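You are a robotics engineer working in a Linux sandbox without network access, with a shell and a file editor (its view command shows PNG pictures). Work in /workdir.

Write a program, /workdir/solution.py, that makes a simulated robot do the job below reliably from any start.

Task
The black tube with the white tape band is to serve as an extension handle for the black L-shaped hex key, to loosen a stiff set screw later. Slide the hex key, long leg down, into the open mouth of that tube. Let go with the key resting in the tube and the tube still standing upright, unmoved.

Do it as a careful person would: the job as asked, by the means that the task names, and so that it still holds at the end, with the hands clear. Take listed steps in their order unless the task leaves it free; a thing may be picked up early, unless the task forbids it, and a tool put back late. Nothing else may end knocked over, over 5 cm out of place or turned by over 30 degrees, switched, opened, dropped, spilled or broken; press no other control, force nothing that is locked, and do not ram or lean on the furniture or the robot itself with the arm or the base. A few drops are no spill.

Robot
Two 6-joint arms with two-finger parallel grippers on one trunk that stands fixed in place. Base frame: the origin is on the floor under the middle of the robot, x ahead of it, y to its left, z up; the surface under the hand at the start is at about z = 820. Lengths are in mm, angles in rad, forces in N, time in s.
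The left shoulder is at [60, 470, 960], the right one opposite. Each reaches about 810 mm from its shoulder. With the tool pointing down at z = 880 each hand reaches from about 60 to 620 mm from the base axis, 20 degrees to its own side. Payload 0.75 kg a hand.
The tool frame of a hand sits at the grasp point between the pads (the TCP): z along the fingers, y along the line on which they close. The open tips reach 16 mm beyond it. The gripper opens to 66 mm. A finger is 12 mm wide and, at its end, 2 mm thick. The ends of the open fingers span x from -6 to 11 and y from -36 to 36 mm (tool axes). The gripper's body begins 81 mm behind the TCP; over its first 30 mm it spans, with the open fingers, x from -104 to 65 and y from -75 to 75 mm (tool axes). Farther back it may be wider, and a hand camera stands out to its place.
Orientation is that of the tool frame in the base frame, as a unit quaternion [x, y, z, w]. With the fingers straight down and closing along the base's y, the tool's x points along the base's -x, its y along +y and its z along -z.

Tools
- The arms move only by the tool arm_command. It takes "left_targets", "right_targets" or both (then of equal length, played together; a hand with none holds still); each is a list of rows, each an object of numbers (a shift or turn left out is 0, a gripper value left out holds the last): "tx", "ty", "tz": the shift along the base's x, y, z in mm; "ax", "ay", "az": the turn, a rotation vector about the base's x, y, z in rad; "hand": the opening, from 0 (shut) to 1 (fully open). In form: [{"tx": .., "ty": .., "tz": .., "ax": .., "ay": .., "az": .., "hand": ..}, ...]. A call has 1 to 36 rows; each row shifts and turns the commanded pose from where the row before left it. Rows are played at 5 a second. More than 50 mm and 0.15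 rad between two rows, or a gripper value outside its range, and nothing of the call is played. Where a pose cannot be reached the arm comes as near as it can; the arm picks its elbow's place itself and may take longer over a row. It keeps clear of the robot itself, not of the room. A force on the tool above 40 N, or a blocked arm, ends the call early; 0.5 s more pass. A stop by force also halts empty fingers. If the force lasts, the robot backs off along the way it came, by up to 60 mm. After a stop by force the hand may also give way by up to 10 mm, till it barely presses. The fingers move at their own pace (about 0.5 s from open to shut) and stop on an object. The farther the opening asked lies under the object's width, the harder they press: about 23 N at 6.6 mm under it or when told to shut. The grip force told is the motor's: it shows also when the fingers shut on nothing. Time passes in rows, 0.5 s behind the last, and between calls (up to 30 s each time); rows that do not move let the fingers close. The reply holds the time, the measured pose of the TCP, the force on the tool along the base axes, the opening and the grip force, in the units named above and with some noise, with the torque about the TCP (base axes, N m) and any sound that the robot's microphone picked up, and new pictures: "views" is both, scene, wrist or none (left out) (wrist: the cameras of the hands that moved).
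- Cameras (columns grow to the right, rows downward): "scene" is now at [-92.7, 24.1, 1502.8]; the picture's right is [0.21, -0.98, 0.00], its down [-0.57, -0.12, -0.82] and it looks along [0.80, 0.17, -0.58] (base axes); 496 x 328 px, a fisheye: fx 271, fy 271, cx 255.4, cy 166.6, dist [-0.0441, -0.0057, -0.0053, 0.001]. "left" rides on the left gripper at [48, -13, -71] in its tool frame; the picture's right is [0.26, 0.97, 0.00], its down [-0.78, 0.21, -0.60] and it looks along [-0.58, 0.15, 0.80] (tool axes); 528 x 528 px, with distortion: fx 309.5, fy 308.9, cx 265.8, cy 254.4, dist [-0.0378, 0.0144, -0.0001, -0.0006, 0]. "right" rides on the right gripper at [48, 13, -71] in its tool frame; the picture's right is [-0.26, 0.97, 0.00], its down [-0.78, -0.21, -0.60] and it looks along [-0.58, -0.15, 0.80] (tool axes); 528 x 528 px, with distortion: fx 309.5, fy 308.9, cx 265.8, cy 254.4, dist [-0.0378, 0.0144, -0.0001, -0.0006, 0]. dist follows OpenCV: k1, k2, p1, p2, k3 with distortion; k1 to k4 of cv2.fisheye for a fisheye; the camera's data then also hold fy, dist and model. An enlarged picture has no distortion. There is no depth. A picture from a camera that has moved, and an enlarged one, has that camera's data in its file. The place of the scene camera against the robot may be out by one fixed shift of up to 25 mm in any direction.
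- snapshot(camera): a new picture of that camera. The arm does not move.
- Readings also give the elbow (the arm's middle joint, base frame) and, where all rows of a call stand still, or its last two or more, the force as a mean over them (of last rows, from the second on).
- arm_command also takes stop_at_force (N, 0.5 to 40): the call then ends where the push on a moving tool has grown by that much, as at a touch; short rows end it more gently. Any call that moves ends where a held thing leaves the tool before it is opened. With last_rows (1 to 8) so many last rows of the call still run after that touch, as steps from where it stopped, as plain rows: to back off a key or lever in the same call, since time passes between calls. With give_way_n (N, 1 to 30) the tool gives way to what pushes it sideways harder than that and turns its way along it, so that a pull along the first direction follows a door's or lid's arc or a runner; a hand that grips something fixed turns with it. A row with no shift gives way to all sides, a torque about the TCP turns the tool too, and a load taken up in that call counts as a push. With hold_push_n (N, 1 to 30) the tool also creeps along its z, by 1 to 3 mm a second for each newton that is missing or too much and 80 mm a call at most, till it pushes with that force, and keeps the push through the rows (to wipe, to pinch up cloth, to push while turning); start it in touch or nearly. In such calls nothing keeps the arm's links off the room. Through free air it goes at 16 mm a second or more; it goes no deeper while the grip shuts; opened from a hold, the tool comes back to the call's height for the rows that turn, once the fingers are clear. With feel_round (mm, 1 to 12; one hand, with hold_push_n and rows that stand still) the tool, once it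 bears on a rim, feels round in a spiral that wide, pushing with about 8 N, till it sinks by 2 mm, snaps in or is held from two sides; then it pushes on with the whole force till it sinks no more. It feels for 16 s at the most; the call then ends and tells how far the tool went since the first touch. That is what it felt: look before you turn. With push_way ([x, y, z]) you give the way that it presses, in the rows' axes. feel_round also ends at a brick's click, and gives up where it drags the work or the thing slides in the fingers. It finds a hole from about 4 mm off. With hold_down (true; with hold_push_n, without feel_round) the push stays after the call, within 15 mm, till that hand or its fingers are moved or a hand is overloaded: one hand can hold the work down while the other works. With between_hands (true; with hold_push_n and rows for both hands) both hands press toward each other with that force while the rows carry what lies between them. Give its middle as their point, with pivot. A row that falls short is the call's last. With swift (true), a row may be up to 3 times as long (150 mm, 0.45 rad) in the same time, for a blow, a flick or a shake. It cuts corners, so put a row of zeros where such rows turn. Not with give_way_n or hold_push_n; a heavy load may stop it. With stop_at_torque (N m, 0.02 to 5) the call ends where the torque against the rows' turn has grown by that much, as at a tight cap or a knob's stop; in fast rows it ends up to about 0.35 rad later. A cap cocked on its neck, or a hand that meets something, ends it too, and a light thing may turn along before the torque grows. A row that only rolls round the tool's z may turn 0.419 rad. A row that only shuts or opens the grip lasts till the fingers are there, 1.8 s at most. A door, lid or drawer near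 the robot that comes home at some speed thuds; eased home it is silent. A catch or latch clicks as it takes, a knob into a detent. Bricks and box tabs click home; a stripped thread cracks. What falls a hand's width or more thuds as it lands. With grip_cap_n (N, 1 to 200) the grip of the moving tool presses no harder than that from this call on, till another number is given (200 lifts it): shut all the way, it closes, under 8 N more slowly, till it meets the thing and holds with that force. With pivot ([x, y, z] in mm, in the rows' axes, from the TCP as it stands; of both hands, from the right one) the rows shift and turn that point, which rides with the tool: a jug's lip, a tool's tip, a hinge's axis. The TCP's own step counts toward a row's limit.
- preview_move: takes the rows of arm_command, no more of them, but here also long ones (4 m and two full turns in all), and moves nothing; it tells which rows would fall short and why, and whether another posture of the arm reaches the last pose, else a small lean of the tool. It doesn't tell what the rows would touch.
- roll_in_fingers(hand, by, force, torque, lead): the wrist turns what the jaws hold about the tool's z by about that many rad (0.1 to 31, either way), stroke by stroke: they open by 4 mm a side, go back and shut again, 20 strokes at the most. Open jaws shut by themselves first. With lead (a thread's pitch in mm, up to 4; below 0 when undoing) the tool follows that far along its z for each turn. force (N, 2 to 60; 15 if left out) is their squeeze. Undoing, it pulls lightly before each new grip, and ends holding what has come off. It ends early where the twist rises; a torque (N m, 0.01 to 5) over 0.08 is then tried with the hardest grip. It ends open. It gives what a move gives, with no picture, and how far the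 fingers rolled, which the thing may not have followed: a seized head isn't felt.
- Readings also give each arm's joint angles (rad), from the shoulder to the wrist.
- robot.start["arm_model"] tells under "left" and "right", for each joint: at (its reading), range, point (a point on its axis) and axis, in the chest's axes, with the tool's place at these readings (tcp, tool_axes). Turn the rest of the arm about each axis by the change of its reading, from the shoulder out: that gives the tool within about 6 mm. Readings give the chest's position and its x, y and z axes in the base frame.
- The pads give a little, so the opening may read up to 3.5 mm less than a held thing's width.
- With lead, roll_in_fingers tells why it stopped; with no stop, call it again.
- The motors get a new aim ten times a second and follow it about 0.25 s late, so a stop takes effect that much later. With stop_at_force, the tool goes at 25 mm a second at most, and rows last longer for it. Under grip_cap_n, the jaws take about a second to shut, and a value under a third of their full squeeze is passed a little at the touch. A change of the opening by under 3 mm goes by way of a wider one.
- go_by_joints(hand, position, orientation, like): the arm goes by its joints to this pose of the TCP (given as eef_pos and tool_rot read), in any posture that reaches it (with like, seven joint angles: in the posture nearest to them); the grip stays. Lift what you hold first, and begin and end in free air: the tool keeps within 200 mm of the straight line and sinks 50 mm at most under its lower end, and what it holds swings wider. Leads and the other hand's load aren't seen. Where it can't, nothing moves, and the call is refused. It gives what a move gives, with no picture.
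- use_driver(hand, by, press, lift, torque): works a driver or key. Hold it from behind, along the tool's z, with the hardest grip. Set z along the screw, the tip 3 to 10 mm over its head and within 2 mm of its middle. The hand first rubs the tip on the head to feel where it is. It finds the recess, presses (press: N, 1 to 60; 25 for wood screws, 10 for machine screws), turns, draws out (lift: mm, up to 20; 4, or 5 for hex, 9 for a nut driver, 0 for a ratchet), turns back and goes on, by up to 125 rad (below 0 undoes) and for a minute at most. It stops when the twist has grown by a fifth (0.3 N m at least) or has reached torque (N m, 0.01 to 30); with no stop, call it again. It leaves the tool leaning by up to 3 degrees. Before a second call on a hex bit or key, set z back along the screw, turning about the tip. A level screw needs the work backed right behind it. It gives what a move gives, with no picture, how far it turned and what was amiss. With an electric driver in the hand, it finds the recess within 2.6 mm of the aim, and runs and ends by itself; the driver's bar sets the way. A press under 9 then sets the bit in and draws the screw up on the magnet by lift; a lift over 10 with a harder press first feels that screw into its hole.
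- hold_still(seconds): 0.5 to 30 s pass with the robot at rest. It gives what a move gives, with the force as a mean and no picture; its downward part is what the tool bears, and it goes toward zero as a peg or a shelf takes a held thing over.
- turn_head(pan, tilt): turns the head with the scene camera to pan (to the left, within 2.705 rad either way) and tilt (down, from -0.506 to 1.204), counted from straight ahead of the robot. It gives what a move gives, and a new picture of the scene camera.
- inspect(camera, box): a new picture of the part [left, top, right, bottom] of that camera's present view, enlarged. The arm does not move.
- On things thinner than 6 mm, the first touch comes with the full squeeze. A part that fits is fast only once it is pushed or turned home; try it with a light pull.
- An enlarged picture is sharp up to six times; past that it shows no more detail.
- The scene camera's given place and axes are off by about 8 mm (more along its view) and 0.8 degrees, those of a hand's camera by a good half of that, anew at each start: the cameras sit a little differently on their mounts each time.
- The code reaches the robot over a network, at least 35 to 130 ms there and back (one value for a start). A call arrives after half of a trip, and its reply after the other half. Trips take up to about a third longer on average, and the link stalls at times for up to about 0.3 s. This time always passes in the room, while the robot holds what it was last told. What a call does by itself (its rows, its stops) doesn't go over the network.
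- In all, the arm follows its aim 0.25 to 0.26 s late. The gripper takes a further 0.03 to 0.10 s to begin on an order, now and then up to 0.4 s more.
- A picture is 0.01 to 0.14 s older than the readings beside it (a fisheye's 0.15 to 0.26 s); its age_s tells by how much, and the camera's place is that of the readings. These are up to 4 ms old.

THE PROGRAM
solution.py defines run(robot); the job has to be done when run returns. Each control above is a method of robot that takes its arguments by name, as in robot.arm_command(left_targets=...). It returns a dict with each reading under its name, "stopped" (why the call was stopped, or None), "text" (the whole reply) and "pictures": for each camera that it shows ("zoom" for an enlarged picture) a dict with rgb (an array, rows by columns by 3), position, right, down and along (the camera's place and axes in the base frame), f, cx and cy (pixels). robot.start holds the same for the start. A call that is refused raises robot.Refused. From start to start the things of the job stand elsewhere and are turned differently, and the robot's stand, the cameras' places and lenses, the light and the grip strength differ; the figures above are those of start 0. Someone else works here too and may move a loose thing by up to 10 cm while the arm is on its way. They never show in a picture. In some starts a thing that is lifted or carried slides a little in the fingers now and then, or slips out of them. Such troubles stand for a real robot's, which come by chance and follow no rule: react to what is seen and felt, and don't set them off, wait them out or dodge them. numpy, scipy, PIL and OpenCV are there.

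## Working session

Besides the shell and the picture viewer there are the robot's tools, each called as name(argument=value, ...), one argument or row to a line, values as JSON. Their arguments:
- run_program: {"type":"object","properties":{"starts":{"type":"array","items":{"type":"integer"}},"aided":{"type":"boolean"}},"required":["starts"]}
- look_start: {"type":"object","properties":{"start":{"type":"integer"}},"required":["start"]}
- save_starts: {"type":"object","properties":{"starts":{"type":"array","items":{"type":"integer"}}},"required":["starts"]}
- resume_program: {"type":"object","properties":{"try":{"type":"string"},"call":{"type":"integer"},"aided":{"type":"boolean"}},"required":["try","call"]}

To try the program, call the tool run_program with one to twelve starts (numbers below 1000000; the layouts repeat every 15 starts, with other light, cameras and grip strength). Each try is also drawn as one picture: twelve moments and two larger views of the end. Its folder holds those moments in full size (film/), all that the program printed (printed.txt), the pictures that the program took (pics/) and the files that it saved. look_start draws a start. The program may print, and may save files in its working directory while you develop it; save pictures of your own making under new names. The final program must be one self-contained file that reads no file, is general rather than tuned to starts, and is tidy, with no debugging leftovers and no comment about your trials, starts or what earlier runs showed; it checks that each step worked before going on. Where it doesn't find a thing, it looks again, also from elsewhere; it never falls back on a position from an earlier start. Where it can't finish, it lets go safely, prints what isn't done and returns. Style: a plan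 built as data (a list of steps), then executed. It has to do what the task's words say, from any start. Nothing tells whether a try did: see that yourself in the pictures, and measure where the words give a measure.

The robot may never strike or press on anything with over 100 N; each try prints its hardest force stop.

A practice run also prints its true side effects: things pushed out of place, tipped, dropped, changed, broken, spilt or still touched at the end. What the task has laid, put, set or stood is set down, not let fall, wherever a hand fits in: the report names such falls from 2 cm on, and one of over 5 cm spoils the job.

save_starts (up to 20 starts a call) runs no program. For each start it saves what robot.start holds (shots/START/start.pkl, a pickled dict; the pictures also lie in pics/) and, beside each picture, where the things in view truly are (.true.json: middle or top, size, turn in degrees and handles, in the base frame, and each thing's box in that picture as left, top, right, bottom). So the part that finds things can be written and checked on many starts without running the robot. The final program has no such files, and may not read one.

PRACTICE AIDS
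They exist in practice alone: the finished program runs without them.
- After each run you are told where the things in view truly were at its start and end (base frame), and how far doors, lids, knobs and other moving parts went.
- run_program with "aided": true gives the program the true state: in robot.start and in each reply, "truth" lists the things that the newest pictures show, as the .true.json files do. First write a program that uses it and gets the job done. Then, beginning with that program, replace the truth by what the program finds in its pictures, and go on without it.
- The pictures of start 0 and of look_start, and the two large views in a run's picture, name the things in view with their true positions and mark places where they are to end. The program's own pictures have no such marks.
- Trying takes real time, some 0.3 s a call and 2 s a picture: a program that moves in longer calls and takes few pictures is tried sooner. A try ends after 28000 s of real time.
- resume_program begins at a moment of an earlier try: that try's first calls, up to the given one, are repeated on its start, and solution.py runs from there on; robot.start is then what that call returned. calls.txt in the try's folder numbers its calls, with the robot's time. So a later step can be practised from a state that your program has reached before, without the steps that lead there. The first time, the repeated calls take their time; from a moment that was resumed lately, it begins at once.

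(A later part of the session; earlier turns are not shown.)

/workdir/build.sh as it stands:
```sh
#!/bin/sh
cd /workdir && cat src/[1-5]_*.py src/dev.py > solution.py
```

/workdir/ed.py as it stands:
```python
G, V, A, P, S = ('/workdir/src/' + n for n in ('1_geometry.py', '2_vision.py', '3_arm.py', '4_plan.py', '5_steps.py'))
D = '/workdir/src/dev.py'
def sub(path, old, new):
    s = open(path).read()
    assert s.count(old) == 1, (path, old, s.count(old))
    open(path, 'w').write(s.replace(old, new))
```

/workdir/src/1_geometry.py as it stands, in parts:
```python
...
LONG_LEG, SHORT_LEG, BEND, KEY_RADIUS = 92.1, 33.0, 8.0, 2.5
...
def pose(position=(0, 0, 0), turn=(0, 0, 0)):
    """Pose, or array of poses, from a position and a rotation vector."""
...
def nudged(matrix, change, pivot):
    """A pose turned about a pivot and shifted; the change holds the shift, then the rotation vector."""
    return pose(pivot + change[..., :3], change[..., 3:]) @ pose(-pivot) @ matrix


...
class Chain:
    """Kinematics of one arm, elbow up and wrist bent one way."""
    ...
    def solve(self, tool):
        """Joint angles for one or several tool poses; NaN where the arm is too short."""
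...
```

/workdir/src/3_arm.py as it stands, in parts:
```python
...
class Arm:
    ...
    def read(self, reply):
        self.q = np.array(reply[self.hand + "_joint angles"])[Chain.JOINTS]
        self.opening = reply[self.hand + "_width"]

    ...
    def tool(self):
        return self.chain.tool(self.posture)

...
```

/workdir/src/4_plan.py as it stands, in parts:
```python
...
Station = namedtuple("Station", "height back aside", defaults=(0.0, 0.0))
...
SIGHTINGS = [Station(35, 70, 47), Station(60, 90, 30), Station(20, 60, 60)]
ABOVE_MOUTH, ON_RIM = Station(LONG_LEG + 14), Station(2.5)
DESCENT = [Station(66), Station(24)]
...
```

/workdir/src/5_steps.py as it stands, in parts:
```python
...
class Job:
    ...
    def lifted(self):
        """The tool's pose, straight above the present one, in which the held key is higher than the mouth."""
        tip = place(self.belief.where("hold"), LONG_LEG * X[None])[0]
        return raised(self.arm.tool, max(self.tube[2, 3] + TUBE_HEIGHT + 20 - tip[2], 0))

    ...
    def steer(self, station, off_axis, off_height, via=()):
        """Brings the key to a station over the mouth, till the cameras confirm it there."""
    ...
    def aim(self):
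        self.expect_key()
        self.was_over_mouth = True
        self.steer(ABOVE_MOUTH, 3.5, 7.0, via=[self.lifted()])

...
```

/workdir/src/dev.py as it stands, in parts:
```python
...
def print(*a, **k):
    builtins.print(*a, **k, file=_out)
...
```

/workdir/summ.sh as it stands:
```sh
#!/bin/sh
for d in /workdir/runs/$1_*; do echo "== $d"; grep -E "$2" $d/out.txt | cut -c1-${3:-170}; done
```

run_program(
  starts=[24,25,26,27,28,29,30,31],
)

```text
start 24: the program ran to its end; ended at 200 s after 148 calls; force stops 0; side effects: none; picture: runs/027_start24/film.png
truly, at the start (base frame, mm): hex key middle [546.0, 147.0, 822.0], turned -9.0 degrees; short tube top [433.0, 5.0, 831.0], turned 49.0 degrees; white-taped tube middle [433.0, 5.0, 896.0], turned 49.0 degrees; gauge plunger middle [600.0, -450.0, 1096.0], slid to -0.0 (shut 0.0, open 45.0)
truly, at the end (base frame, mm): hex key middle [453.0, 11.0, 931.0], turned -167.0 degrees; short tube top [433.0, 5.0, 831.0], turned 49.0 degrees; gauge plunger middle [600.0, -450.0, 1096.0], slid to -0.0 (shut 0.0, open 45.0); red cap middle [361.0, 679.0, 830.0], turned -90.0 degrees; check scale middle [385.0, -680.0, 829.0], turned -90.0 degrees; check scale tare button middle [299.0, -735.0, 839.0], slid to -0.0 (shut 0.0, open 2.0); red cap middle [361.0, 725.0, 830.0], turned -90.0 degrees; red cap middle [408.0, 705.0, 830.0], turned -90.0 degrees; cap tray middle [385.0, 725.0, 829.0], turned -90.0 degrees; red cap middle [611.0, -592.0, 987.0], turned -90.0 degrees; red cap middle [408.0, 751.0, 830.0], turned -90.0 degrees; red cap middle [361.0, 771.0, 830.0], turned -90.0 degrees; red cap middle [611.0, -654.0, 987.0], turned -20.0 degrees; capped black tube middle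 [611.0, -592.0, 908.0], turned -90.0 degrees
truly, parts that move: gauge plunger slides from 0 (shut) to 45 (open) mm: -0 at the start, -0 to -0 on the way, -0 at the end; check scale tare button slides from 0 (shut) to 2 (open) mm: -0 at the start, -0 to -0 on the way, -0 at the end

start 25: the program ran to its end; ended at 78 s after 51 calls; force stops 0; side effects: none; picture: runs/027_start25/film.png
truly, at the start (base frame, mm): hex key middle [404.0, 237.0, 822.0], turned 43.0 degrees; short tube top [436.0, -158.0, 831.0], turned 151.0 degrees; white-taped tube middle [436.0, -158.0, 896.0], turned 151.0 degrees
truly, at the end (base frame, mm): hex key middle [456.0, -156.0, 931.0], turned -169.0 degrees; short tube top [436.0, -158.0, 831.0], turned 151.0 degrees; gauge plunger middle [550.0, -500.0, 1096.0], slid to -0.0 (shut 0.0, open 45.0); red cap middle [311.0, 629.0, 830.0], turned -90.0 degrees; red cap middle [358.0, 655.0, 830.0], turned -90.0 degrees; red cap middle [311.0, 675.0, 830.0], turned -90.0 degrees; cap tray middle [335.0, 675.0, 829.0], turned -90.0 degrees; red cap middle [358.0, 701.0, 830.0], turned -90.0 degrees; red cap middle [311.0, 721.0, 830.0], turned -90.0 degrees; red cap middle [561.0, -642.0, 987.0], turned -90.0 degrees; check scale middle [335.0, -730.0, 829.0], turned -90.0 degrees; white-taped tube middle [436.0, -158.0, 896.0], turned 151.0 degrees; capped black tube middle [561.0, -642.0, 908.0], turned -90.0 degrees; red cap middle [561.0, -704.0, 987.0], turned -20.0 degrees; emergency stop button middle [607.0, 640.0, 905.0], slid to 0.0 (shut 0.0, open 8.0); rubber stamp middle [440.0, 772.0, 859.0], turned -90.0 degrees
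truly, parts that move: gauge plunger slides from 0 (shut) to 45 (open) mm: -0 at the start, -0 to -0 on the way, -0 at the end; emergency stop button slides from 0 (shut) to 8 (open) mm: 0 at the start, 0 to 0 on the way, 0 at the end

start 26: the program ran to its end; ended at 83 s after 52 calls; force stops 0; side effects: none; picture: runs/027_start26/film.png
truly, at the start (base frame, mm): hex key middle [318.0, 104.0, 822.0], turned 74.0 degrees; short tube top [506.0, -20.0, 831.0], turned 172.0 degrees; white-taped tube middle [506.0, -20.0, 896.0], turned 172.0 degrees; gauge plunger middle [550.0, -450.0, 1096.0], slid to -0.0 (shut 0.0, open 45.0)
truly, at the end (base frame, mm): hex key middle [524.0, -11.0, 931.0], turned -158.0 degrees; short tube top [506.0, -20.0, 831.0], turned 172.0 degrees; gauge plunger middle [550.0, -450.0, 1096.0], slid to -0.0 (shut 0.0, open 45.0); red cap middle [311.0, 679.0, 830.0], turned -90.0 degrees; red cap middle [561.0, -592.0, 987.0], turned -90.0 degrees; check scale middle [335.0, -680.0, 829.0], turned -90.0 degrees; red cap middle [358.0, 705.0, 830.0], turned -90.0 degrees; red cap middle [311.0, 725.0, 830.0], turned -90.0 degrees; cap tray middle [335.0, 725.0, 829.0], turned -90.0 degrees; red cap middle [561.0, -654.0, 987.0], turned -20.0 degrees; capped black tube middle [561.0, -592.0, 908.0], turned -90.0 degrees; red cap middle [358.0, 751.0, 830.0], turned -90.0 degrees; red cap middle [311.0, 771.0, 830.0], turned -90.0 degrees; capped black tube middle [561.0, -654.0, 908.0], turned -20.0 degrees; green tube rack middle [530.0, -685.0, 850.0], turned -90.0 degrees
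truly, parts that move: gauge plunger slides from 0 (shut) to 45 (open) mm: -0 at the start, -0 to -0 on the way, -0 at the end

start 27: the program ran to its end; ended at 146 s after 88 calls; force stops 0; side effects: none; picture: runs/027_start27/film.png
truly, at the start (base frame, mm): hex key middle [468.0, 58.0, 822.0], turned 62.0 degrees; short tube top [420.0, -191.0, 831.0], turned 67.0 degrees; white-taped tube middle [420.0, -191.0, 896.0], turned 67.0 degrees; gauge plunger middle [550.0, -550.0, 1096.0], slid to -0.0 (shut 0.0, open 45.0)
truly, at the end (base frame, mm): hex key middle [439.0, -186.0, 931.0], turned -172.0 degrees; short tube top [420.0, -191.0, 831.0], turned 67.0 degrees; red cap middle [311.0, 579.0, 830.0], turned -90.0 degrees; gauge plunger middle [550.0, -550.0, 1096.0], slid to -0.0 (shut 0.0, open 45.0); red cap middle [311.0, 625.0, 830.0], turned -90.0 degrees; red cap middle [358.0, 605.0, 830.0], turned -90.0 degrees; cap tray middle [335.0, 625.0, 829.0], turned -90.0 degrees; red cap middle [358.0, 651.0, 830.0], turned -90.0 degrees; red cap middle [311.0, 671.0, 830.0], turned -90.0 degrees; white-taped tube middle [420.0, -191.0, 896.0], turned 67.0 degrees; red cap middle [561.0, -692.0, 987.0], turned -90.0 degrees; rubber stamp middle [440.0, 722.0, 859.0], turned -90.0 degrees; check scale middle [335.0, -780.0, 829.0], turned -90.0 degrees; emergency stop button middle [607.0, 590.0, 905.0], slid to 0.0 (shut 0.0, open 8.0); capped black tube middle [561.0, -692.0, 908.0], turned -90.0 degrees; red cap middle [561.0, -754.0, 987.0], turned -20.0 degrees
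truly, parts that move: gauge plunger slides from 0 (shut) to 45 (open) mm: -0 at the start, -0 to -0 on the way, -0 at the end; emergency stop button slides from 0 (shut) to 8 (open) mm: 0 at the start, 0 to 0 on the way, 0 at the end; reset button slides from 0 (shut) to 4 (open) mm: -0 at the start, -0 to -0 on the way, -0 at the end

start 28: the program ran to its end; ended at 106 s after 70 calls; force stops 0; side effects: none; picture: runs/027_start28/film.png
truly, at the start (base frame, mm): hex key middle [478.0, 53.0, 822.0], turned 95.0 degrees; short tube top [397.0, 33.0, 831.0], turned -169.0 degrees; white-taped tube middle [397.0, 33.0, 896.0], turned -169.0 degrees
truly, at the end (base frame, mm): hex key middle [417.0, 36.0, 931.0], turned -175.0 degrees; short tube top [397.0, 33.0, 831.0], turned -169.0 degrees; red cap middle [361.0, 629.0, 830.0], turned -90.0 degrees; red cap middle [361.0, 675.0, 830.0], turned -90.0 degrees; gauge plunger middle [600.0, -500.0, 1096.0], slid to -0.0 (shut 0.0, open 45.0); red cap middle [408.0, 655.0, 830.0], turned -90.0 degrees; cap tray middle [385.0, 675.0, 829.0], turned -90.0 degrees; red cap middle [361.0, 721.0, 830.0], turned -90.0 degrees; red cap middle [408.0, 701.0, 830.0], turned -90.0 degrees; check scale middle [385.0, -730.0, 829.0], turned -90.0 degrees; red cap middle [611.0, -642.0, 987.0], turned -90.0 degrees; check scale tare button middle [299.0, -785.0, 839.0], slid to -0.0 (shut 0.0, open 2.0); capped black tube middle [611.0, -642.0, 908.0], turned -90.0 degrees; red cap middle [611.0, -704.0, 987.0], turned -20.0 degrees
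truly, parts that move: reset button slides from 0 (shut) to 4 (open) mm: -0 at the start, -0 to -0 on the way, -0 at the end; gauge plunger slides from 0 (shut) to 45 (open) mm: -0 at the start, -0 to -0 on the way, -0 at the end; check scale tare button slides from 0 (shut) to 2 (open) mm: -0 at the start, -0 to -0 on the way, -0 at the end

start 29: the program ran to its end; ended at 69 s after 50 calls; force stops 0; side effects: none; picture: runs/027_start29/film.png
truly, at the start (base frame, mm): hex key middle [283.0, 220.0, 822.0], turned -51.0 degrees; short tube top [312.0, 61.0, 831.0], turned -128.0 degrees; white-taped tube middle [312.0, 61.0, 896.0], turned -128.0 degrees
truly, at the end (base frame, mm): hex key middle [331.0, 54.0, 931.0], turned 144.0 degrees; short tube top [312.0, 61.0, 831.0], turned -128.0 degrees; gauge plunger middle [550.0, -450.0, 1096.0], slid to -0.0 (shut 0.0, open 45.0); red cap middle [311.0, 679.0, 830.0], turned -90.0 degrees; red cap middle [561.0, -592.0, 987.0], turned -90.0 degrees; check scale middle [335.0, -680.0, 829.0], turned -90.0 degrees; red cap middle [358.0, 705.0, 830.0], turned -90.0 degrees; red cap middle [311.0, 725.0, 830.0], turned -90.0 degrees; check scale tare button middle [249.0, -735.0, 839.0], slid to -0.0 (shut 0.0, open 2.0); red cap middle [561.0, -654.0, 987.0], turned -20.0 degrees; cap tray middle [335.0, 725.0, 829.0], turned -90.0 degrees; capped black tube middle [561.0, -592.0, 908.0], turned -90.0 degrees; red cap middle [358.0, 751.0, 830.0], turned -90.0 degrees; red cap middle [311.0, 771.0, 830.0], turned -90.0 degrees; capped black tube middle [561.0, -654.0, 908.0], turned -20.0 degrees; red cap middle [561.0, -716.0, 987.0], turned 50.0 degrees
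truly, parts that move: reset button slides from 0 (shut) to 4 (open) mm: -0 at the start, -0 to -0 on the way, -0 at the end; cycle button slides from 0 (shut) to 4 (open) mm: -0 at the start, -0 to -0 on the way, -0 at the end; gauge plunger slides from 0 (shut) to 45 (open) mm: -0 at the start, -0 to -0 on the way, -0 at the end; check scale tare button slides from 0 (shut) to 2 (open) mm: -0 at the start, -0 to -0 on the way, -0 at the end

start 30: the program ran to its end; ended at 118 s after 90 calls; force stops 0; side effects: none; picture: runs/027_start30/film.png
truly, at the start (base frame, mm): hex key middle [345.0, 95.0, 822.0], turned -23.0 degrees; short tube top [427.0, -85.0, 831.0], turned 129.0 degrees; white-taped tube middle [427.0, -85.0, 896.0], turned 129.0 degrees
truly, at the end (base frame, mm): hex key middle [447.0, -85.0, 931.0], turned -180.0 degrees; short tube top [427.0, -85.0, 831.0], turned 129.0 degrees; red cap middle [361.0, 629.0, 830.0], turned -90.0 degrees; red cap middle [361.0, 675.0, 830.0], turned -90.0 degrees; gauge plunger middle [600.0, -500.0, 1096.0], slid to -0.0 (shut 0.0, open 45.0); red cap middle [408.0, 655.0, 830.0], turned -90.0 degrees; cap tray middle [385.0, 675.0, 829.0], turned -90.0 degrees; red cap middle [361.0, 721.0, 830.0], turned -90.0 degrees; red cap middle [408.0, 701.0, 830.0], turned -90.0 degrees; check scale middle [385.0, -730.0, 829.0], turned -90.0 degrees; red cap middle [611.0, -642.0, 987.0], turned -90.0 degrees; check scale tare button middle [299.0, -785.0, 839.0], slid to -0.0 (shut 0.0, open 2.0); white-taped tube middle [427.0, -85.0, 896.0], turned 129.0 degrees; capped black tube middle [611.0, -642.0, 908.0], turned -90.0 degrees
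truly, parts that move: gauge plunger slides from 0 (shut) to 45 (open) mm: -0 at the start, -0 to -0 on the way, -0 at the end; reset button slides from 0 (shut) to 4 (open) mm: -0 at the start, -0 to -0 on the way, -0 at the end; check scale tare button slides from 0 (shut) to 2 (open) mm: -0 at the start, -0 to -0 on the way, -0 at the end

start 31: the program ran to its end; ended at 74 s after 52 calls; force stops 0; side effects: none; picture: runs/027_start31/film.png
truly, at the start (base frame, mm): hex key middle [396.0, 77.0, 822.0], turned 14.0 degrees; short tube top [285.0, -98.0, 831.0], turned -88.0 degrees; white-taped tube middle [285.0, -98.0, 896.0], turned -88.0 degrees
truly, at the end (base frame, mm): hex key middle [304.0, -107.0, 931.0], turned 151.0 degrees; short tube top [285.0, -98.0, 831.0], turned -88.0 degrees; red cap middle [311.0, 579.0, 830.0], turned -90.0 degrees; red cap middle [311.0, 625.0, 830.0], turned -90.0 degrees; red cap middle [358.0, 605.0, 830.0], turned -90.0 degrees; gauge plunger middle [550.0, -550.0, 1096.0], slid to -0.0 (shut 0.0, open 45.0); cap tray middle [335.0, 625.0, 829.0], turned -90.0 degrees; red cap middle [358.0, 651.0, 830.0], turned -90.0 degrees; red cap middle [311.0, 671.0, 830.0], turned -90.0 degrees; rubber stamp middle [440.0, 722.0, 859.0], turned -90.0 degrees; red cap middle [561.0, -692.0, 987.0], turned -90.0 degrees; white-taped tube middle [285.0, -98.0, 896.0], turned -88.0 degrees; emergency stop button middle [607.0, 590.0, 905.0], slid to 0.0 (shut 0.0, open 8.0); check scale middle [335.0, -780.0, 829.0], turned -90.0 degrees; capped black tube middle [561.0, -692.0, 908.0], turned -90.0 degrees; red cap middle [561.0, -754.0, 987.0], turned -20.0 degrees
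truly, parts that move: emergency stop button slides from 0 (shut) to 8 (open) mm: 0 at the start, 0 to 0 on the way, 0 at the end; gauge plunger slides from 0 (shut) to 45 (open) mm: -0 at the start, -0 to -0 on the way, -0 at the end; reset button slides from 0 (shut) to 4 (open) mm: -0 at the start, -0 to -0 on the way, -0 at the end; cycle button slides from 0 (shut) to 4 (open) mm: -0 at the start, -0 to -0 on the way, -0 at the end
```

```bash
cd /workdir && ./summ.sh 027 "Setback|Done|Not done|found|hover |  #|not seen" 190
```

```text
== /workdir/runs/027_start24
7 found key [578.7 151.  822.6] tube [462.9   7.3] true None None
7 t11 STEP hover over the key
11 hover left shift head hand [550. 151.] tube [437.   8.] true None None
Setback at 'close in on the key': the key has been moved.
15 t27 STEP hover over the key
19 hover left shift head hand [540. 209.] tube [436.  12.] true None None
23 hover left shift head hand [541. 209.] tube [436.  12.] true None None
46 t69 STEP hover over the key
50 hover left direct head hand [427. 168.] tube [435.  10.] true None None
  #65 arm_command stopped in row 10 (left hand): the held thing left the tool; the commanded pose is now the measured one
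Setback at 'turn the key upright': stopped in row 10 (left hand): the held thing left the tool; the commanded pose is now the measured one.
71 found key [406.8 211.7 822.3] tube [435.6  11.2] true None None
71 t98 STEP hover over the key
75 hover left direct head hand [407. 212.] tube [435.  11.] true None None
Setback at 'take the key': the key is not in the fingers.
  #88 arm_command stopped in row 2 (left hand): the held thing left the tool; the commanded pose is now the measured one
Setback at 'free the hands': stopped in row 2 (left hand): the held thing left the tool; the commanded pose is now the measured one.
92 found key [407.9 225.9 822.3] tube [435.2  11.3] true None None
92 t126 STEP hover over the key
96 hover left direct head hand [407. 225.] tube [434.  11.] true None None
Done: the key hangs in the upright tube.
== /workdir/runs/027_start25
7 found key [416.6 245.5 822.5] tube [ 450.7 -152.4] true None None
7 t12 STEP hover over the key
11 hover left direct head hand [409. 238.] tube [ 441. -158.] true None None
Done: the key hangs in the upright tube.
== /workdir/runs/027_start26
7 found key [337.2 106.1 822.7] tube [527.  -20.2] true None None
7 t12 STEP hover over the key
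11 hover left direct head hand [325. 108.] tube [514. -17.] true None None
Done: the key hangs in the upright tube.
== /workdir/runs/027_start27
7 found key [459.5  49.6 822.5] tube [ 416.7 -201.3] true None None
7 t11 STEP hover over the key
11 hover left direct head hand [459.  56.] tube [ 415. -194.] true None None
Setback at 'hang the key beside the tube': the key did not get beside the tube.
44 found key [341.3 161.4 822.4] tube [ 426.  -190.5] true None None
44 t79 STEP hover over the key
48 hover left direct head hand [341. 162.] tube [ 426. -190.] true None None
Done: the key hangs in the upright tube.
== /workdir/runs/027_start28
7 found key [490.6  46.5 822.6] tube [409.5  26.1] true None None
7 t11 STEP hover over the key
11 hover left shift head hand [489.  48.] tube [409.  28.] true None None
Setback at 'close in on the key': the key has been moved.
15 t25 STEP hover over the key
19 hover left shift head hand [458. 119.] tube [409.  28.] true None None
24 hover left direct head hand [458. 120.] tube [410.  29.] true None None
Done: the key hangs in the upright tube.
== /workdir/runs/027_start29
7 found key [272.4 224.1 822.3] tube [302.4  65.5] true None None
7 t12 STEP hover over the key
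11 hover left direct head hand [278. 218.] tube [307.  59.] true None None
Done: the key hangs in the upright tube.
== /workdir/runs/027_start30
7 found key [348.5  84.8 822.5] tube [429.5 -96.9] true None None
7 t12 STEP hover over the key
11 hover left direct head hand [349.  96.] tube [429. -86.] true None None
  #23 arm_command stopped in row 7 (left hand): the held thing left the tool; the commanded pose is now the measured one
Setback at 'take the key': stopped in row 7 (left hand): the held thing left the tool; the commanded pose is now the measured one.
29 found key [354.   93.  822.4] tube [430.5 -87.5] true None None
29 t43 STEP hover over the key
33 hover left direct head hand [354.  93.] tube [430. -88.] true None None
Setback at 'close in on the key': the key has been moved.
39 t57 STEP hover over the key
43 hover left direct head hand [369.  41.] tube [429. -87.] true None None
47 hover left direct head hand [369.  41.] tube [429. -87.] true None None
Done: the key hangs in the upright tube.
== /workdir/runs/027_start31
7 found key [409.6  71.2 822.5] tube [ 297.4 -104. ] true None None
7 t12 STEP hover over the key
11 hover left direct head hand [401.  71.] tube [ 289. -103.] true None None
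Done: the key hangs in the upright tube.
```

View /workdir/runs/027_start24/film.png

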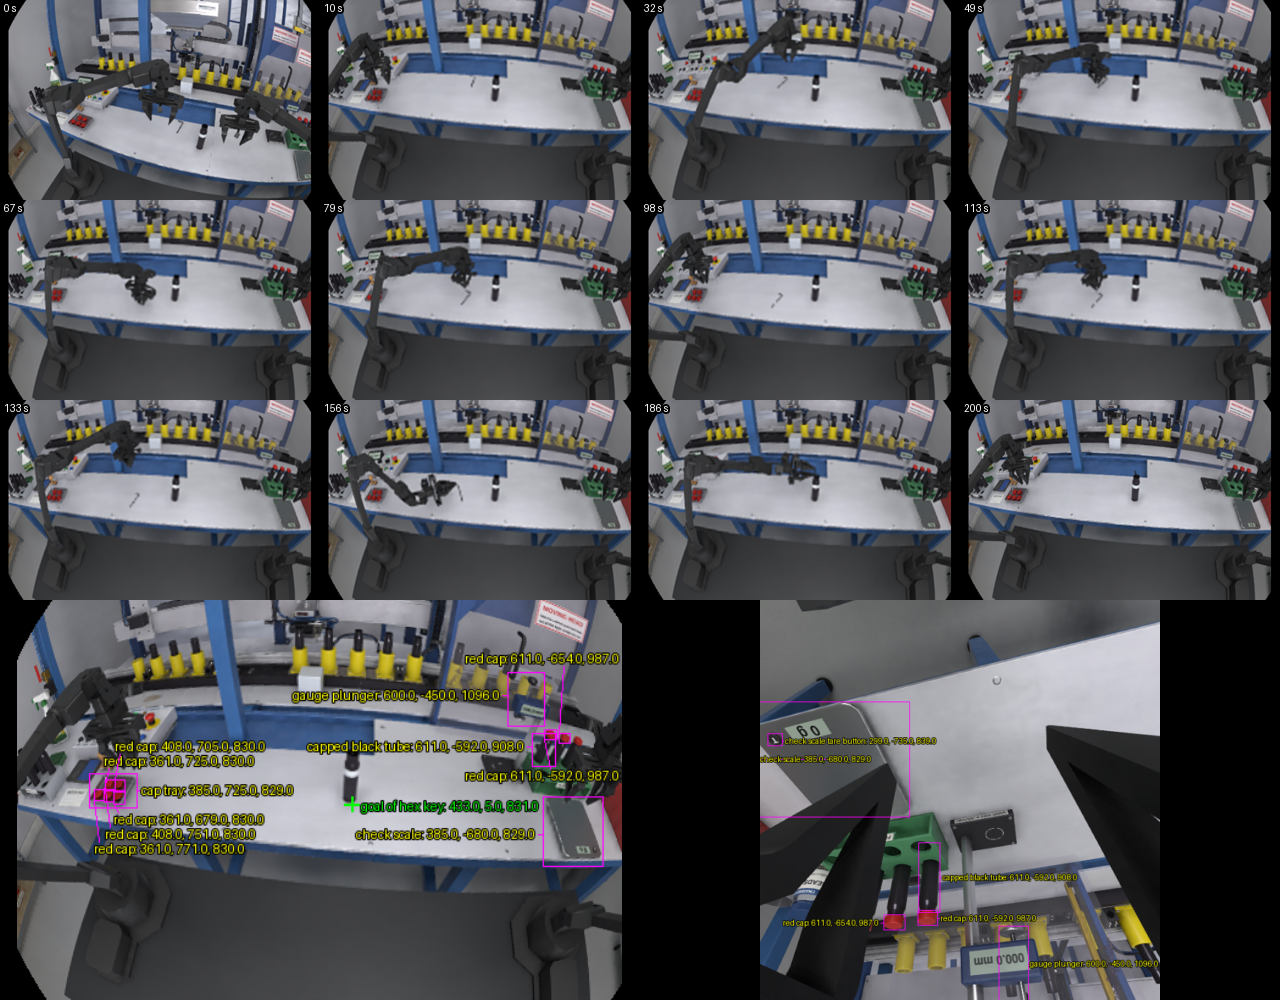

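```bash
cd /workdir && cut -c1-200 runs/027_start27/out.txt | sed -n 8,45p; echo; cut -c1-200 runs/027_start24/out.txt | sed -n 45,80p; ls runs/027_start27/sees | head -40
```

```text
11 hover left direct head hand [459.  56.] tube [ 415. -194.] true None None
11 t20 STEP close in on the key
22 take err [-1.7  1.2  3.5] off [ 0.7 -0.2  0.4  0.2 -0.8 -0.2]
22 t32 STEP take the key
23 touch [-3.  -0.5  0.2]
28 t37 watch - hyp 0/2 1.00 (130 126) w4.4 grip [ 5.7  0.  14. ] roll -0.1 piv 0.1 e-t [0. 0. 0.] tilt 2 None
28 t37 STEP shift the key if it lies awkwardly
28 t37 STEP turn the key upright
32 t50 watch T hyp 15/17 0.96 (23 23) w3.8 grip [ 6.9  0.2 14.2] roll 29.6 piv -2.6 e-t [0. 0. 0.] tilt 62 None
32 t50 STEP hang the key beside the tube
Setback at 'hang the key beside the tube': the key did not get beside the tube.
32 t50 STEP free the hands
35 t64 watch - hyp 0/2 0.96 (171 165) w3.8 grip [ 7.   0.2 14.1] roll 29.6 piv -2.4 e-t [0. 0. 0.] tilt 1 None
42 t79 STEP find the tube and the key
44    fit30 99/100 0.99 2
44    fit52 108/108 1.00 3
44 found key [341.3 161.4 822.4] tube [ 426.  -190.5] true None None
44 t79 STEP hover over the key
48    fit52 108/108 1.00 3
48 hover left direct head hand [341. 162.] tube [ 426. -190.] true None None
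48 t86 STEP close in on the key
56 take err [-0.1  0.4  8.4] off [-0.  -0.1  0.2 -0.2 -1.  -1.4]
56 t95 STEP take the key
57 touch [ 0.6 -0.  -0.1]
62 t101 watch - hyp 0/2 1.00 (142 138) w4.4 grip [ 2.7  0.1 14.1] roll 0.1 piv -0.0 e-t [0. 0. 0.] tilt 1 None
62 t101 STEP shift the key if it lies awkwardly
62 t101 STEP turn the key upright
66 t111 watch T hyp 0/2 0.94 (136 131) w4.4 grip [ 2.8  0.1 14.1] roll -0.3 piv -0.2 e-t [0. 0. 0.] tilt 89 None
66 t111 STEP hang the key beside the tube
69 t116 watch T hyp 0/2 0.96 (150 145) w4.4 grip [ 2.7  0.1 14.6] roll -0.2 piv -0.2 e-t [0. 0. 0.] tilt 89 None
69 t116 STEP aim at the mouth
72 t121 watch - hyp 0/2 0.97 (144 139) w4.4 grip [ 2.8  0.1 14.5] roll -0.2 piv -0.2 e-t [0. 0. 0.] tilt 90 None
     steer 106.1 [ 1.6  0.8 -4.7] [1.5 1. ]
72 t121 STEP slide the key in
75 t123 watch T hyp 0/2 0.95 (98 93) w4.4 grip [ 2.9  0.1 14.3] roll -0.3 piv 0.0 e-t [0. 0. 0.] tilt 90 None
     steer 66 [-0.7  0.1 -1. ] [-1.   0.6]
78 t126 watch T hyp 0/2 0.89 (48 43) w4.4 grip [ 2.9  0.1 14.3] roll -0.3 piv 0.1 e-t [0. 0. 0.] tilt 90 None
     steer 24 [-0.7 -0.5 -1.4] [-0.7  0.1]

83 t114 STEP take the key
84 touch [-0.5  0.7 -0.2]
Setback at 'take the key': the key is not in the fingers.
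87 t120 STEP free the hands
  #88 arm_command stopped in row 2 (left hand): the held thing left the tool; the commanded pose is now the measured one
Setback at 'free the hands': stopped in row 2 (left hand): the held thing left the tool; the commanded pose is now the measured one.
88 t121 STEP free the hands
90 t126 STEP find the tube and the key
92    fit30 98/100 0.98 2
92    fit52 102/102 1.00 3
92 found key [407.9 225.9 822.3] tube [435.2  11.3] true None None
92 t126 STEP hover over the key
96    fit52 102/102 1.00 3
96 hover left direct head hand [407. 225.] tube [434.  11.] true None None
96 t133 STEP close in on the key
104 take err [-0.2 -0.   8.3] off [-1.1  0.2 -0.3  0.1  1.5 -0.9]
104 t142 STEP take the key
105 touch [ 0.3 -0.6  0.3]
110 t147 watch - hyp 0/2 1.00 (143 138) w4.5 grip [ 2.9  0.  14. ] roll -0.3 piv -0.4 e-t [0. 0. 0.] tilt 0 None
110 t147 STEP shift the key if it lies awkwardly
110 t147 STEP turn the key upright
114 t158 watch - hyp 1/2 0.92 (105 121) w4.5 grip [ 3.2 -0.  14.1] roll 3.6 piv 0.1 e-t [0. 0. 0.] tilt 86 None
114 t158 STEP hang the key beside the tube
117 t162 watch T hyp 1/2 0.95 (124 130) w4.3 grip [ 3.1  0.  14.8] roll 6.1 piv -0.5 e-t [0. 0. 0.] tilt 88 None
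117 t162 STEP aim at the mouth
120 t167 watch - hyp 0/2 0.96 (123 118) w4.3 grip [ 3.2 -0.  14.7] roll 6.3 piv -0.4 e-t [0. 0. 0.] tilt 89 None
     steer 106.1 [  0.2  -2.5 -10.4] [-1.9 -1.7]
123 t170 watch - hyp 0/2 0.95 (121 117) w4.3 grip [ 3.2 -0.1 14.7] roll 6.4 piv -0.3 e-t [0. 0. 0.] tilt 89 None
     steer 106.1 [  1.9  -1.6 -10.9] [ 0.4 -0.6]
126 t172 watch - hyp 0/2 0.97 (121 115) w4.3 grip [ 3.2 -0.1 14.6] roll 6.4 piv -0.3 e-t [0. 0. 0.] tilt 89 None
     steer 106.1 [  0.5  -1.3 -14.6] [-1.2 -0.1]
129 t174 watch - hyp 0/2 0.94 (120 115) w4.3 grip [ 3.2 -0.1 14.6] roll 6.5 piv -0.3 e-t [0. 0. 0.] tilt 90 None
     steer 106.1 [ 1.2 -0.5 -6. ] [ 0.3 -0.1]
129 t174 STEP slide the key in
132 t176 watch - hyp 1/2 0.96 (72 99) w4.3 grip [ 3.2 -0.2 14.6] roll 10.3 piv 0.6 e-t [0. 0. 0.] tilt 86 None
     steer 66 [-1.6  0.2  4.9] [ 0.3 -5.7]
007_head.jpg
010_head.jpg
010_left.jpg
011_head.jpg
011_left.jpg
014_head.jpg
015_left.jpg
017_left.jpg
022_left.jpg
028_head.jpg
028_left.jpg
032_head.jpg
032_left.jpg
035_head.jpg
035_left.jpg
044_head.jpg
047_head.jpg
047_left.jpg
048_head.jpg
048_left.jpg
051_head.jpg
052_left.jpg
054_left.jpg
056_left.jpg
062_head.jpg
062_left.jpg
066_head.jpg
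066_left.jpg
069_head.jpg
069_left.jpg
072_head.jpg
072_left.jpg
075_head.jpg
075_left.jpg
078_head.jpg
078_left.jpg
081_head.jpg
081_left.jpg
085_head.jpg
087_head.jpg
```

```bash
cd /workdir && cat lg.py; python lg.py 027_start24 114 137 | cut -c1-220; grep -h "steer 106" runs/02[3-7]_*/out.txt | awk '{print}' | sed 's/[][]/ /g' | awk '{printf "%s ", $5}'
```

```text
import pickle, sys, numpy as np
np.set_printoptions(precision=1, suppress=True, linewidth=220)
log = pickle.load(open(f'runs/{sys.argv[1]}/log.pkl','rb')); a, b = int(sys.argv[2]), int(sys.argv[3]); h = sys.argv[4] if len(sys.argv) > 4 else 'left'
for i in range(a, min(b+1, len(log))):
    name, kw, r = log[i]
    rows = kw.get(h+'_targets')
    tk = [t for t in r.get('truth', []) if t['name']=='hex key']
    print(i, name, len(rows) if rows else '', np.array([sum(x[k] for x in rows) for k in ('tx','ty','tz')]) if rows else '', rows and rows[-1].get('hand'), 't%.1f' % r.get('time_s', -1), np.array(r.get(h+'_eef_pos', [0.])), 'F', np.array(r.get(h+'_force', [0.])), 'w', r.get(h+'_width'), r.get(h+'_grasp_force'), tk and (tk[0]['centre'], tk[0].get('turn'), tk[0].get('tilt')), [l for l in r['text'].split('\n') if l.startswith('sound') and 'none' not in l], r.get('stopped') or '')
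114 inspect   None t-1.0 [0.] F [0.] w None None [] [] 
115 arm_command 11 [   4.7 -118.7   53.9] None t161.8 [ 395.7   82.8 1009. ] F [-9.2  7.8  2.6] w 4.3 28.7 [] [] 
116 snapshot   None t-1.0 [0.] F [0.] w None None [] [] 
117 inspect   None t-1.0 [0.] F [0.] w None None [] [] 
118 arm_command 18 [ 64.4 -58.   64.2] None t167.1 [ 459.6   23.5 1071.1] F [-11.2   9.8   0.2] w 4.3 29.0 [] [] 
119 snapshot   None t-1.0 [0.] F [0.] w None None [] [] 
120 inspect   None t-1.0 [0.] F [0.] w None None [] [] 
121 arm_command 3 [-0.7  5.9 11.7] None t169.5 [ 461.4   24.3 1071.3] F [ 1.6 -2.3 -1.1] w 4.3 29.1 [] [] 
122 snapshot   None t-1.0 [0.] F [0.] w None None [] [] 
123 inspect   None t-1.0 [0.] F [0.] w None None [] [] 
124 arm_command 3 [-4.1 -0.6  0.3] None t171.7 [ 460.    24.6 1067.4] F [10.5 -7.3 -1.3] w 4.3 28.8 [] [] 
125 snapshot   None t-1.0 [0.] F [0.] w None None [] [] 
126 inspect   None t-1.0 [0.] F [0.] w None None [] [] 
127 arm_command 3 [ 0.5  1.9 17.8] None t173.9 [ 460.1   25.5 1076.3] F [ 4.5 -2.5 -6.1] w 4.3 29.0 [] [] 
128 snapshot   None t-1.0 [0.] F [0.] w None None [] [] 
129 inspect   None t-1.0 [0.] F [0.] w None None [] [] 
130 arm_command 5 [  0.4  -2.4 -58.6] None t176.5 [ 457.3   25.4 1047.3] F [ 0.6 -2.1  5.9] w 4.3 29.2 [] [] 
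131 snapshot   None t-1.0 [0.] F [0.] w None None [] [] 
132 inspect   None t-1.0 [0.] F [0.] w None None [] [] 
133 arm_command 2 [-0.7  0.5 21.3] None t178.6 [ 458.2   26.3 1040.2] F [ 2.   1.  -9.1] w 4.3 29.6 [] [] 
134 snapshot   None t-1.0 [0.] F [0.] w None None [] [] 
135 inspect   None t-1.0 [0.] F [0.] w None None [] [] 
136 arm_command 5 [ -1.   -1.6 -65.2] None t181.2 [ 456.4   25.4 1003.4] F [ 1.4 -0.6  5.9] w 4.3 29.4 [] [] 
137 snapshot   None t-1.0 [0.] F [0.] w None None [] [] 
-5.6 -2.8 -3.8 -2.7 -3.2 -2.5 -9.7 -15.1 -10.6 -10.1 -4.7 -3.3 -0. -4. -8.7 -8.2 -9.1 -6.9 -10.4 -10.9 -14.6 -6. -4.5 -1.6 -4.7 -2.7 -2.9 -2.6 0.6 -3.8 
```

```bash
cd /workdir && cat > o21.py <<'E'
exec(open('dev_off.py').read())
np.set_printoptions(precision=1, suppress=True, linewidth=220)
log = pickle.load(open(f'runs/{sys.argv[1]}/log.pkl','rb')); a, b = int(sys.argv[2]), int(sys.argv[3]); h = 'left'
ch = Chain(log[0][2], h); told = None; q = None
for i, (name, kw, r) in enumerate(log):
    if name == 'go_by_joints' and kw['hand'] == h:
        told = pose(kw['position'], Rotation.from_quat(kw['orientation']).as_rotvec())
    rows = kw.get(h+'_targets'); aims = []
    if rows and told is not None:
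        for x in rows:
            told = nudged(told, np.array([x[n] for n in ('tx', 'ty', 'tz', 'ax', 'ay', 'az')]), told[:3, 3]); aims.append(ch.solve(told))
    if h+'_joint angles' in r:
        q0, q = q, np.array(r[h+'_joint angles'])[Chain.JOINTS]
        if r.get('stopped') and rows: told = ch.tool(q)
        if aims and a <= i <= b:
            print(i, len(rows), 'moved', 1e3*(q-q0), 'lead', 1e3*(aims[-1]-q), 'first', 1e3*(aims[0]-q0))
E
python o21.py 027_start24 111 142
```

```text
111 36 moved [  -91.  -190.   979.  2646.   129. -3035.] lead [  2.8 -31.8   1.4   4.2   8.   -5.5] first [  3.4 -40.8   2.2   1.8  -3.2  -2.5]
112 3 moved [ 100.  -21.   37.  248.   18. -261.] lead [  7.3 -32.    2.1  11.5   6.6  -4.6] first [ 36.4 -40.2  16.6  89.3  13.6 -92.2]
115 11 moved [  14.  -12. -459. -723. -292.  540.] lead [  7.7  -2.1 -13.9   1.6  -3.    2.6] first [ -1.3 -32.5 -16.1  -1.6  -3.2   3.8]
118 18 moved [  33.  101. -459. -319. -218.  473.] lead [  4.5  -1.  -13.3  10.2  -1.   -7.8] first [ -0.6  -4.  -14.5  -1.1  -3.1   3.6]
121 3 moved [-4.  3. -5. -9.  2.  0.] lead [ -0.1 -30.9  -0.2  11.8  -0.4 -12.6] first [-0.9 -9.  -5.3  2.9  2.4 -4.4]
124 3 moved [  2.  -1.  12.   9.  -2. -12.] lead [  4.8 -40.2  -0.3   3.6  -5.7  -1.4] first [  5.5 -18.4   5.9   5.6  -2.4  -6.5]
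127 3 moved [  0. -14.  -4.   0.  -7.   5.] lead [  1.9 -47.3 -10.7  -0.7  -0.9   1.9] first [  2.4 -38.6  -8.7   2.5  -3.2   0.7]
130 5 moved [   0.   40.   47.   87.   38. -135.] lead [  2.2  -3.4   6.4  21.6   7.7 -20. ] first [  2.4 -12.4   1.5   5.1   6.9  -5.4]
133 2 moved [  7. -11.  -6. -85. -61.  86.] lead [  6.2 -44.8 -12.3   4.4  -9.    0.6] first [  5.3 -40.7  -9.    2.9  -2.7   0.2]
136 5 moved [   4.   58.   47.  120.   30. -159.] lead [  4.7  -3.4   2.4  12.    4.3 -12.1] first [ 5.5 -7.3  3.4  7.9  6.8 -7.8]
139 4 moved [ -2.  49.  14.  60.  24. -78.] lead [-0.5 -6.9  1.9  2.   4.  -2.5] first [-0.5 -4.3  3.   8.5  6.1 -8.5]
142 2 moved [ 0.  0.  0. -2.  0.  0.] lead [-0.5 -6.9  1.9  4.   4.  -2.5] first [-0.5 -6.9  1.9  2.   4.  -2.5]
```

```bash
cd /workdir && python - <<'E'
from ed import *
sub(P, 'Station(LONG_LEG + 14)', 'Station(LONG_LEG + 22)')
sub(S, 'TUBE_HEIGHT + 20 - tip[2]', 'TUBE_HEIGHT + 28 - tip[2]')
sub(S, 'self.steer(ABOVE_MOUTH, 3.5, 7.0,', 'self.steer(ABOVE_MOUTH, 3.5, 12.0,')
E
./build.sh; cat o20.py; nproc; timeout 500 python o20.py moved 45 | tail -12
```

```text
exec(open('dev_off.py').read())
dbg = lambda *a: None
from multiprocessing import Pool
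rb = Fake(0); arms = [Arm(rb, 'left'), Arm(rb, 'right')]
H = np.array([-93, 24, 1503.])
def one(seed):
    rng = np.random.default_rng(seed)
    for a in arms: a.q = a.chain.solve(parking(a)); a.opening = 18
    while True:
        x, y, yaw, tx, ty = LAY[rng.integers(15)]
        P = Planner(arms, pose([tx, ty, BENCH]), H)
        if sys.argv[1] == 'moved':
            d = ring(rng.uniform(0, 100), 0, rng.uniform(0, 7)); key = key_pose(x+d[0], y+d[1], yaw+rng.normal(0, 15))
        else: key = key_pose(rng.uniform(290, 520), rng.uniform(-280, 380), rng.uniform(0, 360), rng.integers(2))
        pts = place(key, KEY_SPINE); gap = P.tube_gap(pts).min()
        if gap > 25 and 270 < pts[:, 0].mean() < 545: break
    t = time.time(); paths = []; tag = ''; arm = None; mid0 = pts.mean(0)[:2].round(); stage = 'grasp'
    try:
        for _ in range(4):
            g = P.grasp(key, arm, 1); arm = g.arm; hold = g.hold; tag += arm.hand[0] if g.final else arm.hand[0].upper()
            for a in arms: a.q = a.chain.solve(parking(a))
            stage = 'hover'
            tools = backed(key @ inv(hold), np.array([60, 85, 110, 140, 170]))
            arm.q = P.route(arm, tools[arm.chain.slack(arm.chain.solve(tools), 1) > 0.02][-1:])[-1]
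            stage = 'close'; P.route(arm, tools[:1], margin=15)
            arm.q = arm.chain.solve(raised(backed(key @ inv(hold), 10), 25)); arm.opening = 4.4
            if g.final: break
            stage = 'shift'
            places = P.resting_places(arm, arm.tool, hold, P.finishers(end_hold(level(hold)))) + P.resting_places(arm, arm.tool, hold, [])
            r = P.first_route(arm, ([raised(k, 35) @ inv(hold)] for k in places), hold)
            if r is None: raise Setback('no route')
            paths.append(arm.chain.tool(r) @ hold); key = raised(paths[-1][-1], -35); stage = 'grasp'
        else: raise Setback('endless shifts')
        stage = 'upend'
        look = tool_at(SIGHTINGS[0], P.tube, P.entry(arm, hold), hold)
        r = P.first_route(arm, P.upendings(arm, hold, look), hold)
        if r is None: tag += ' direct'; r = P.route(arm, [look], hold)
        paths.append(arm.chain.tool(r) @ hold); arm.q = r[-1]; n = len(r); stage = 'hang'
        gap = P.tube_gap(place(paths[-1][-1], KEY_SPINE)).min()
        e = P.entry(arm, hold); r = P.route(arm, [tool_at(SIGHTINGS[0], P.tube, e, hold)], hold)
        tilt = np.degrees(np.arccos((-(arm.chain.tool(r) @ hold)[:, 2, 0]).clip(-1, 1))).max()
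        arm.q = arm.chain.solve(backed(tool_at(ON_RIM, P.tube, e, hold), 60)); arm.opening = 28; stage = 'park'
        Planner(arms, P.tube, H, True).route(arm, [parking(arm)])
    except Setback as e: return 'FAIL', tag, stage, str(e), mid0, (tx, ty), seed
    pts = place(np.concatenate(paths), KEY_SPINE); mx = pts[..., 0].mean(1)
    return 'ok', tag, mid0, (tx, ty), dict(low=round(pts[..., 2].min(1).max()-BENCH), out=round(max(min(mid0[0], 330)-mx.min(), mx.max()-max(mid0[0], 490))), n=n, gap=round(gap), tilt=round(tilt), dt=round(time.time()-t, 1)), seed
with Pool(2) as p: out = p.map(one, range(int(sys.argv[2])))
print(Counter(o[1] for o in out))
for o in out:
    if o[0] == 'FAIL': print(*o)
ok = [o for o in out if o[0] == 'ok']
for k in ok[0][4]: print(k, np.percentile([o[4][k] for o in ok], [0, 10, 50, 90, 97, 100]))
for o in [o for o in ok if o[4]['low'] > 100 or o[4]['out'] > 35 or o[4]['tilt'] > 25][:15]: print(*o)
2
Counter({'l': 29, 'Ll': 15, 'r': 1})
low [ 38.    38.    38.    38.   114.68 250.  ]
out [-41.   -30.   -22.    -5.    -0.32  28.  ]
n [27.   28.2  38.   45.2  47.68 57.  ]
gap [112.  126.2 157.  244.6 247.  247. ]
tilt [0. 0. 2. 3. 3. 4.]
dt [ 0.8   1.1   1.7   5.02  9.95 12.3 ]
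ok r [295.   5.] (465, -178) {'low': 250, 'out': 28, 'n': 57, 'gap': 168, 'tilt': 4, 'dt': 12.0} 9
ok l [515. 103.] (397, 33) {'low': 147, 'out': -5, 'n': 46, 'gap': 149, 'tilt': 1, 'dt': 12.3} 20
```

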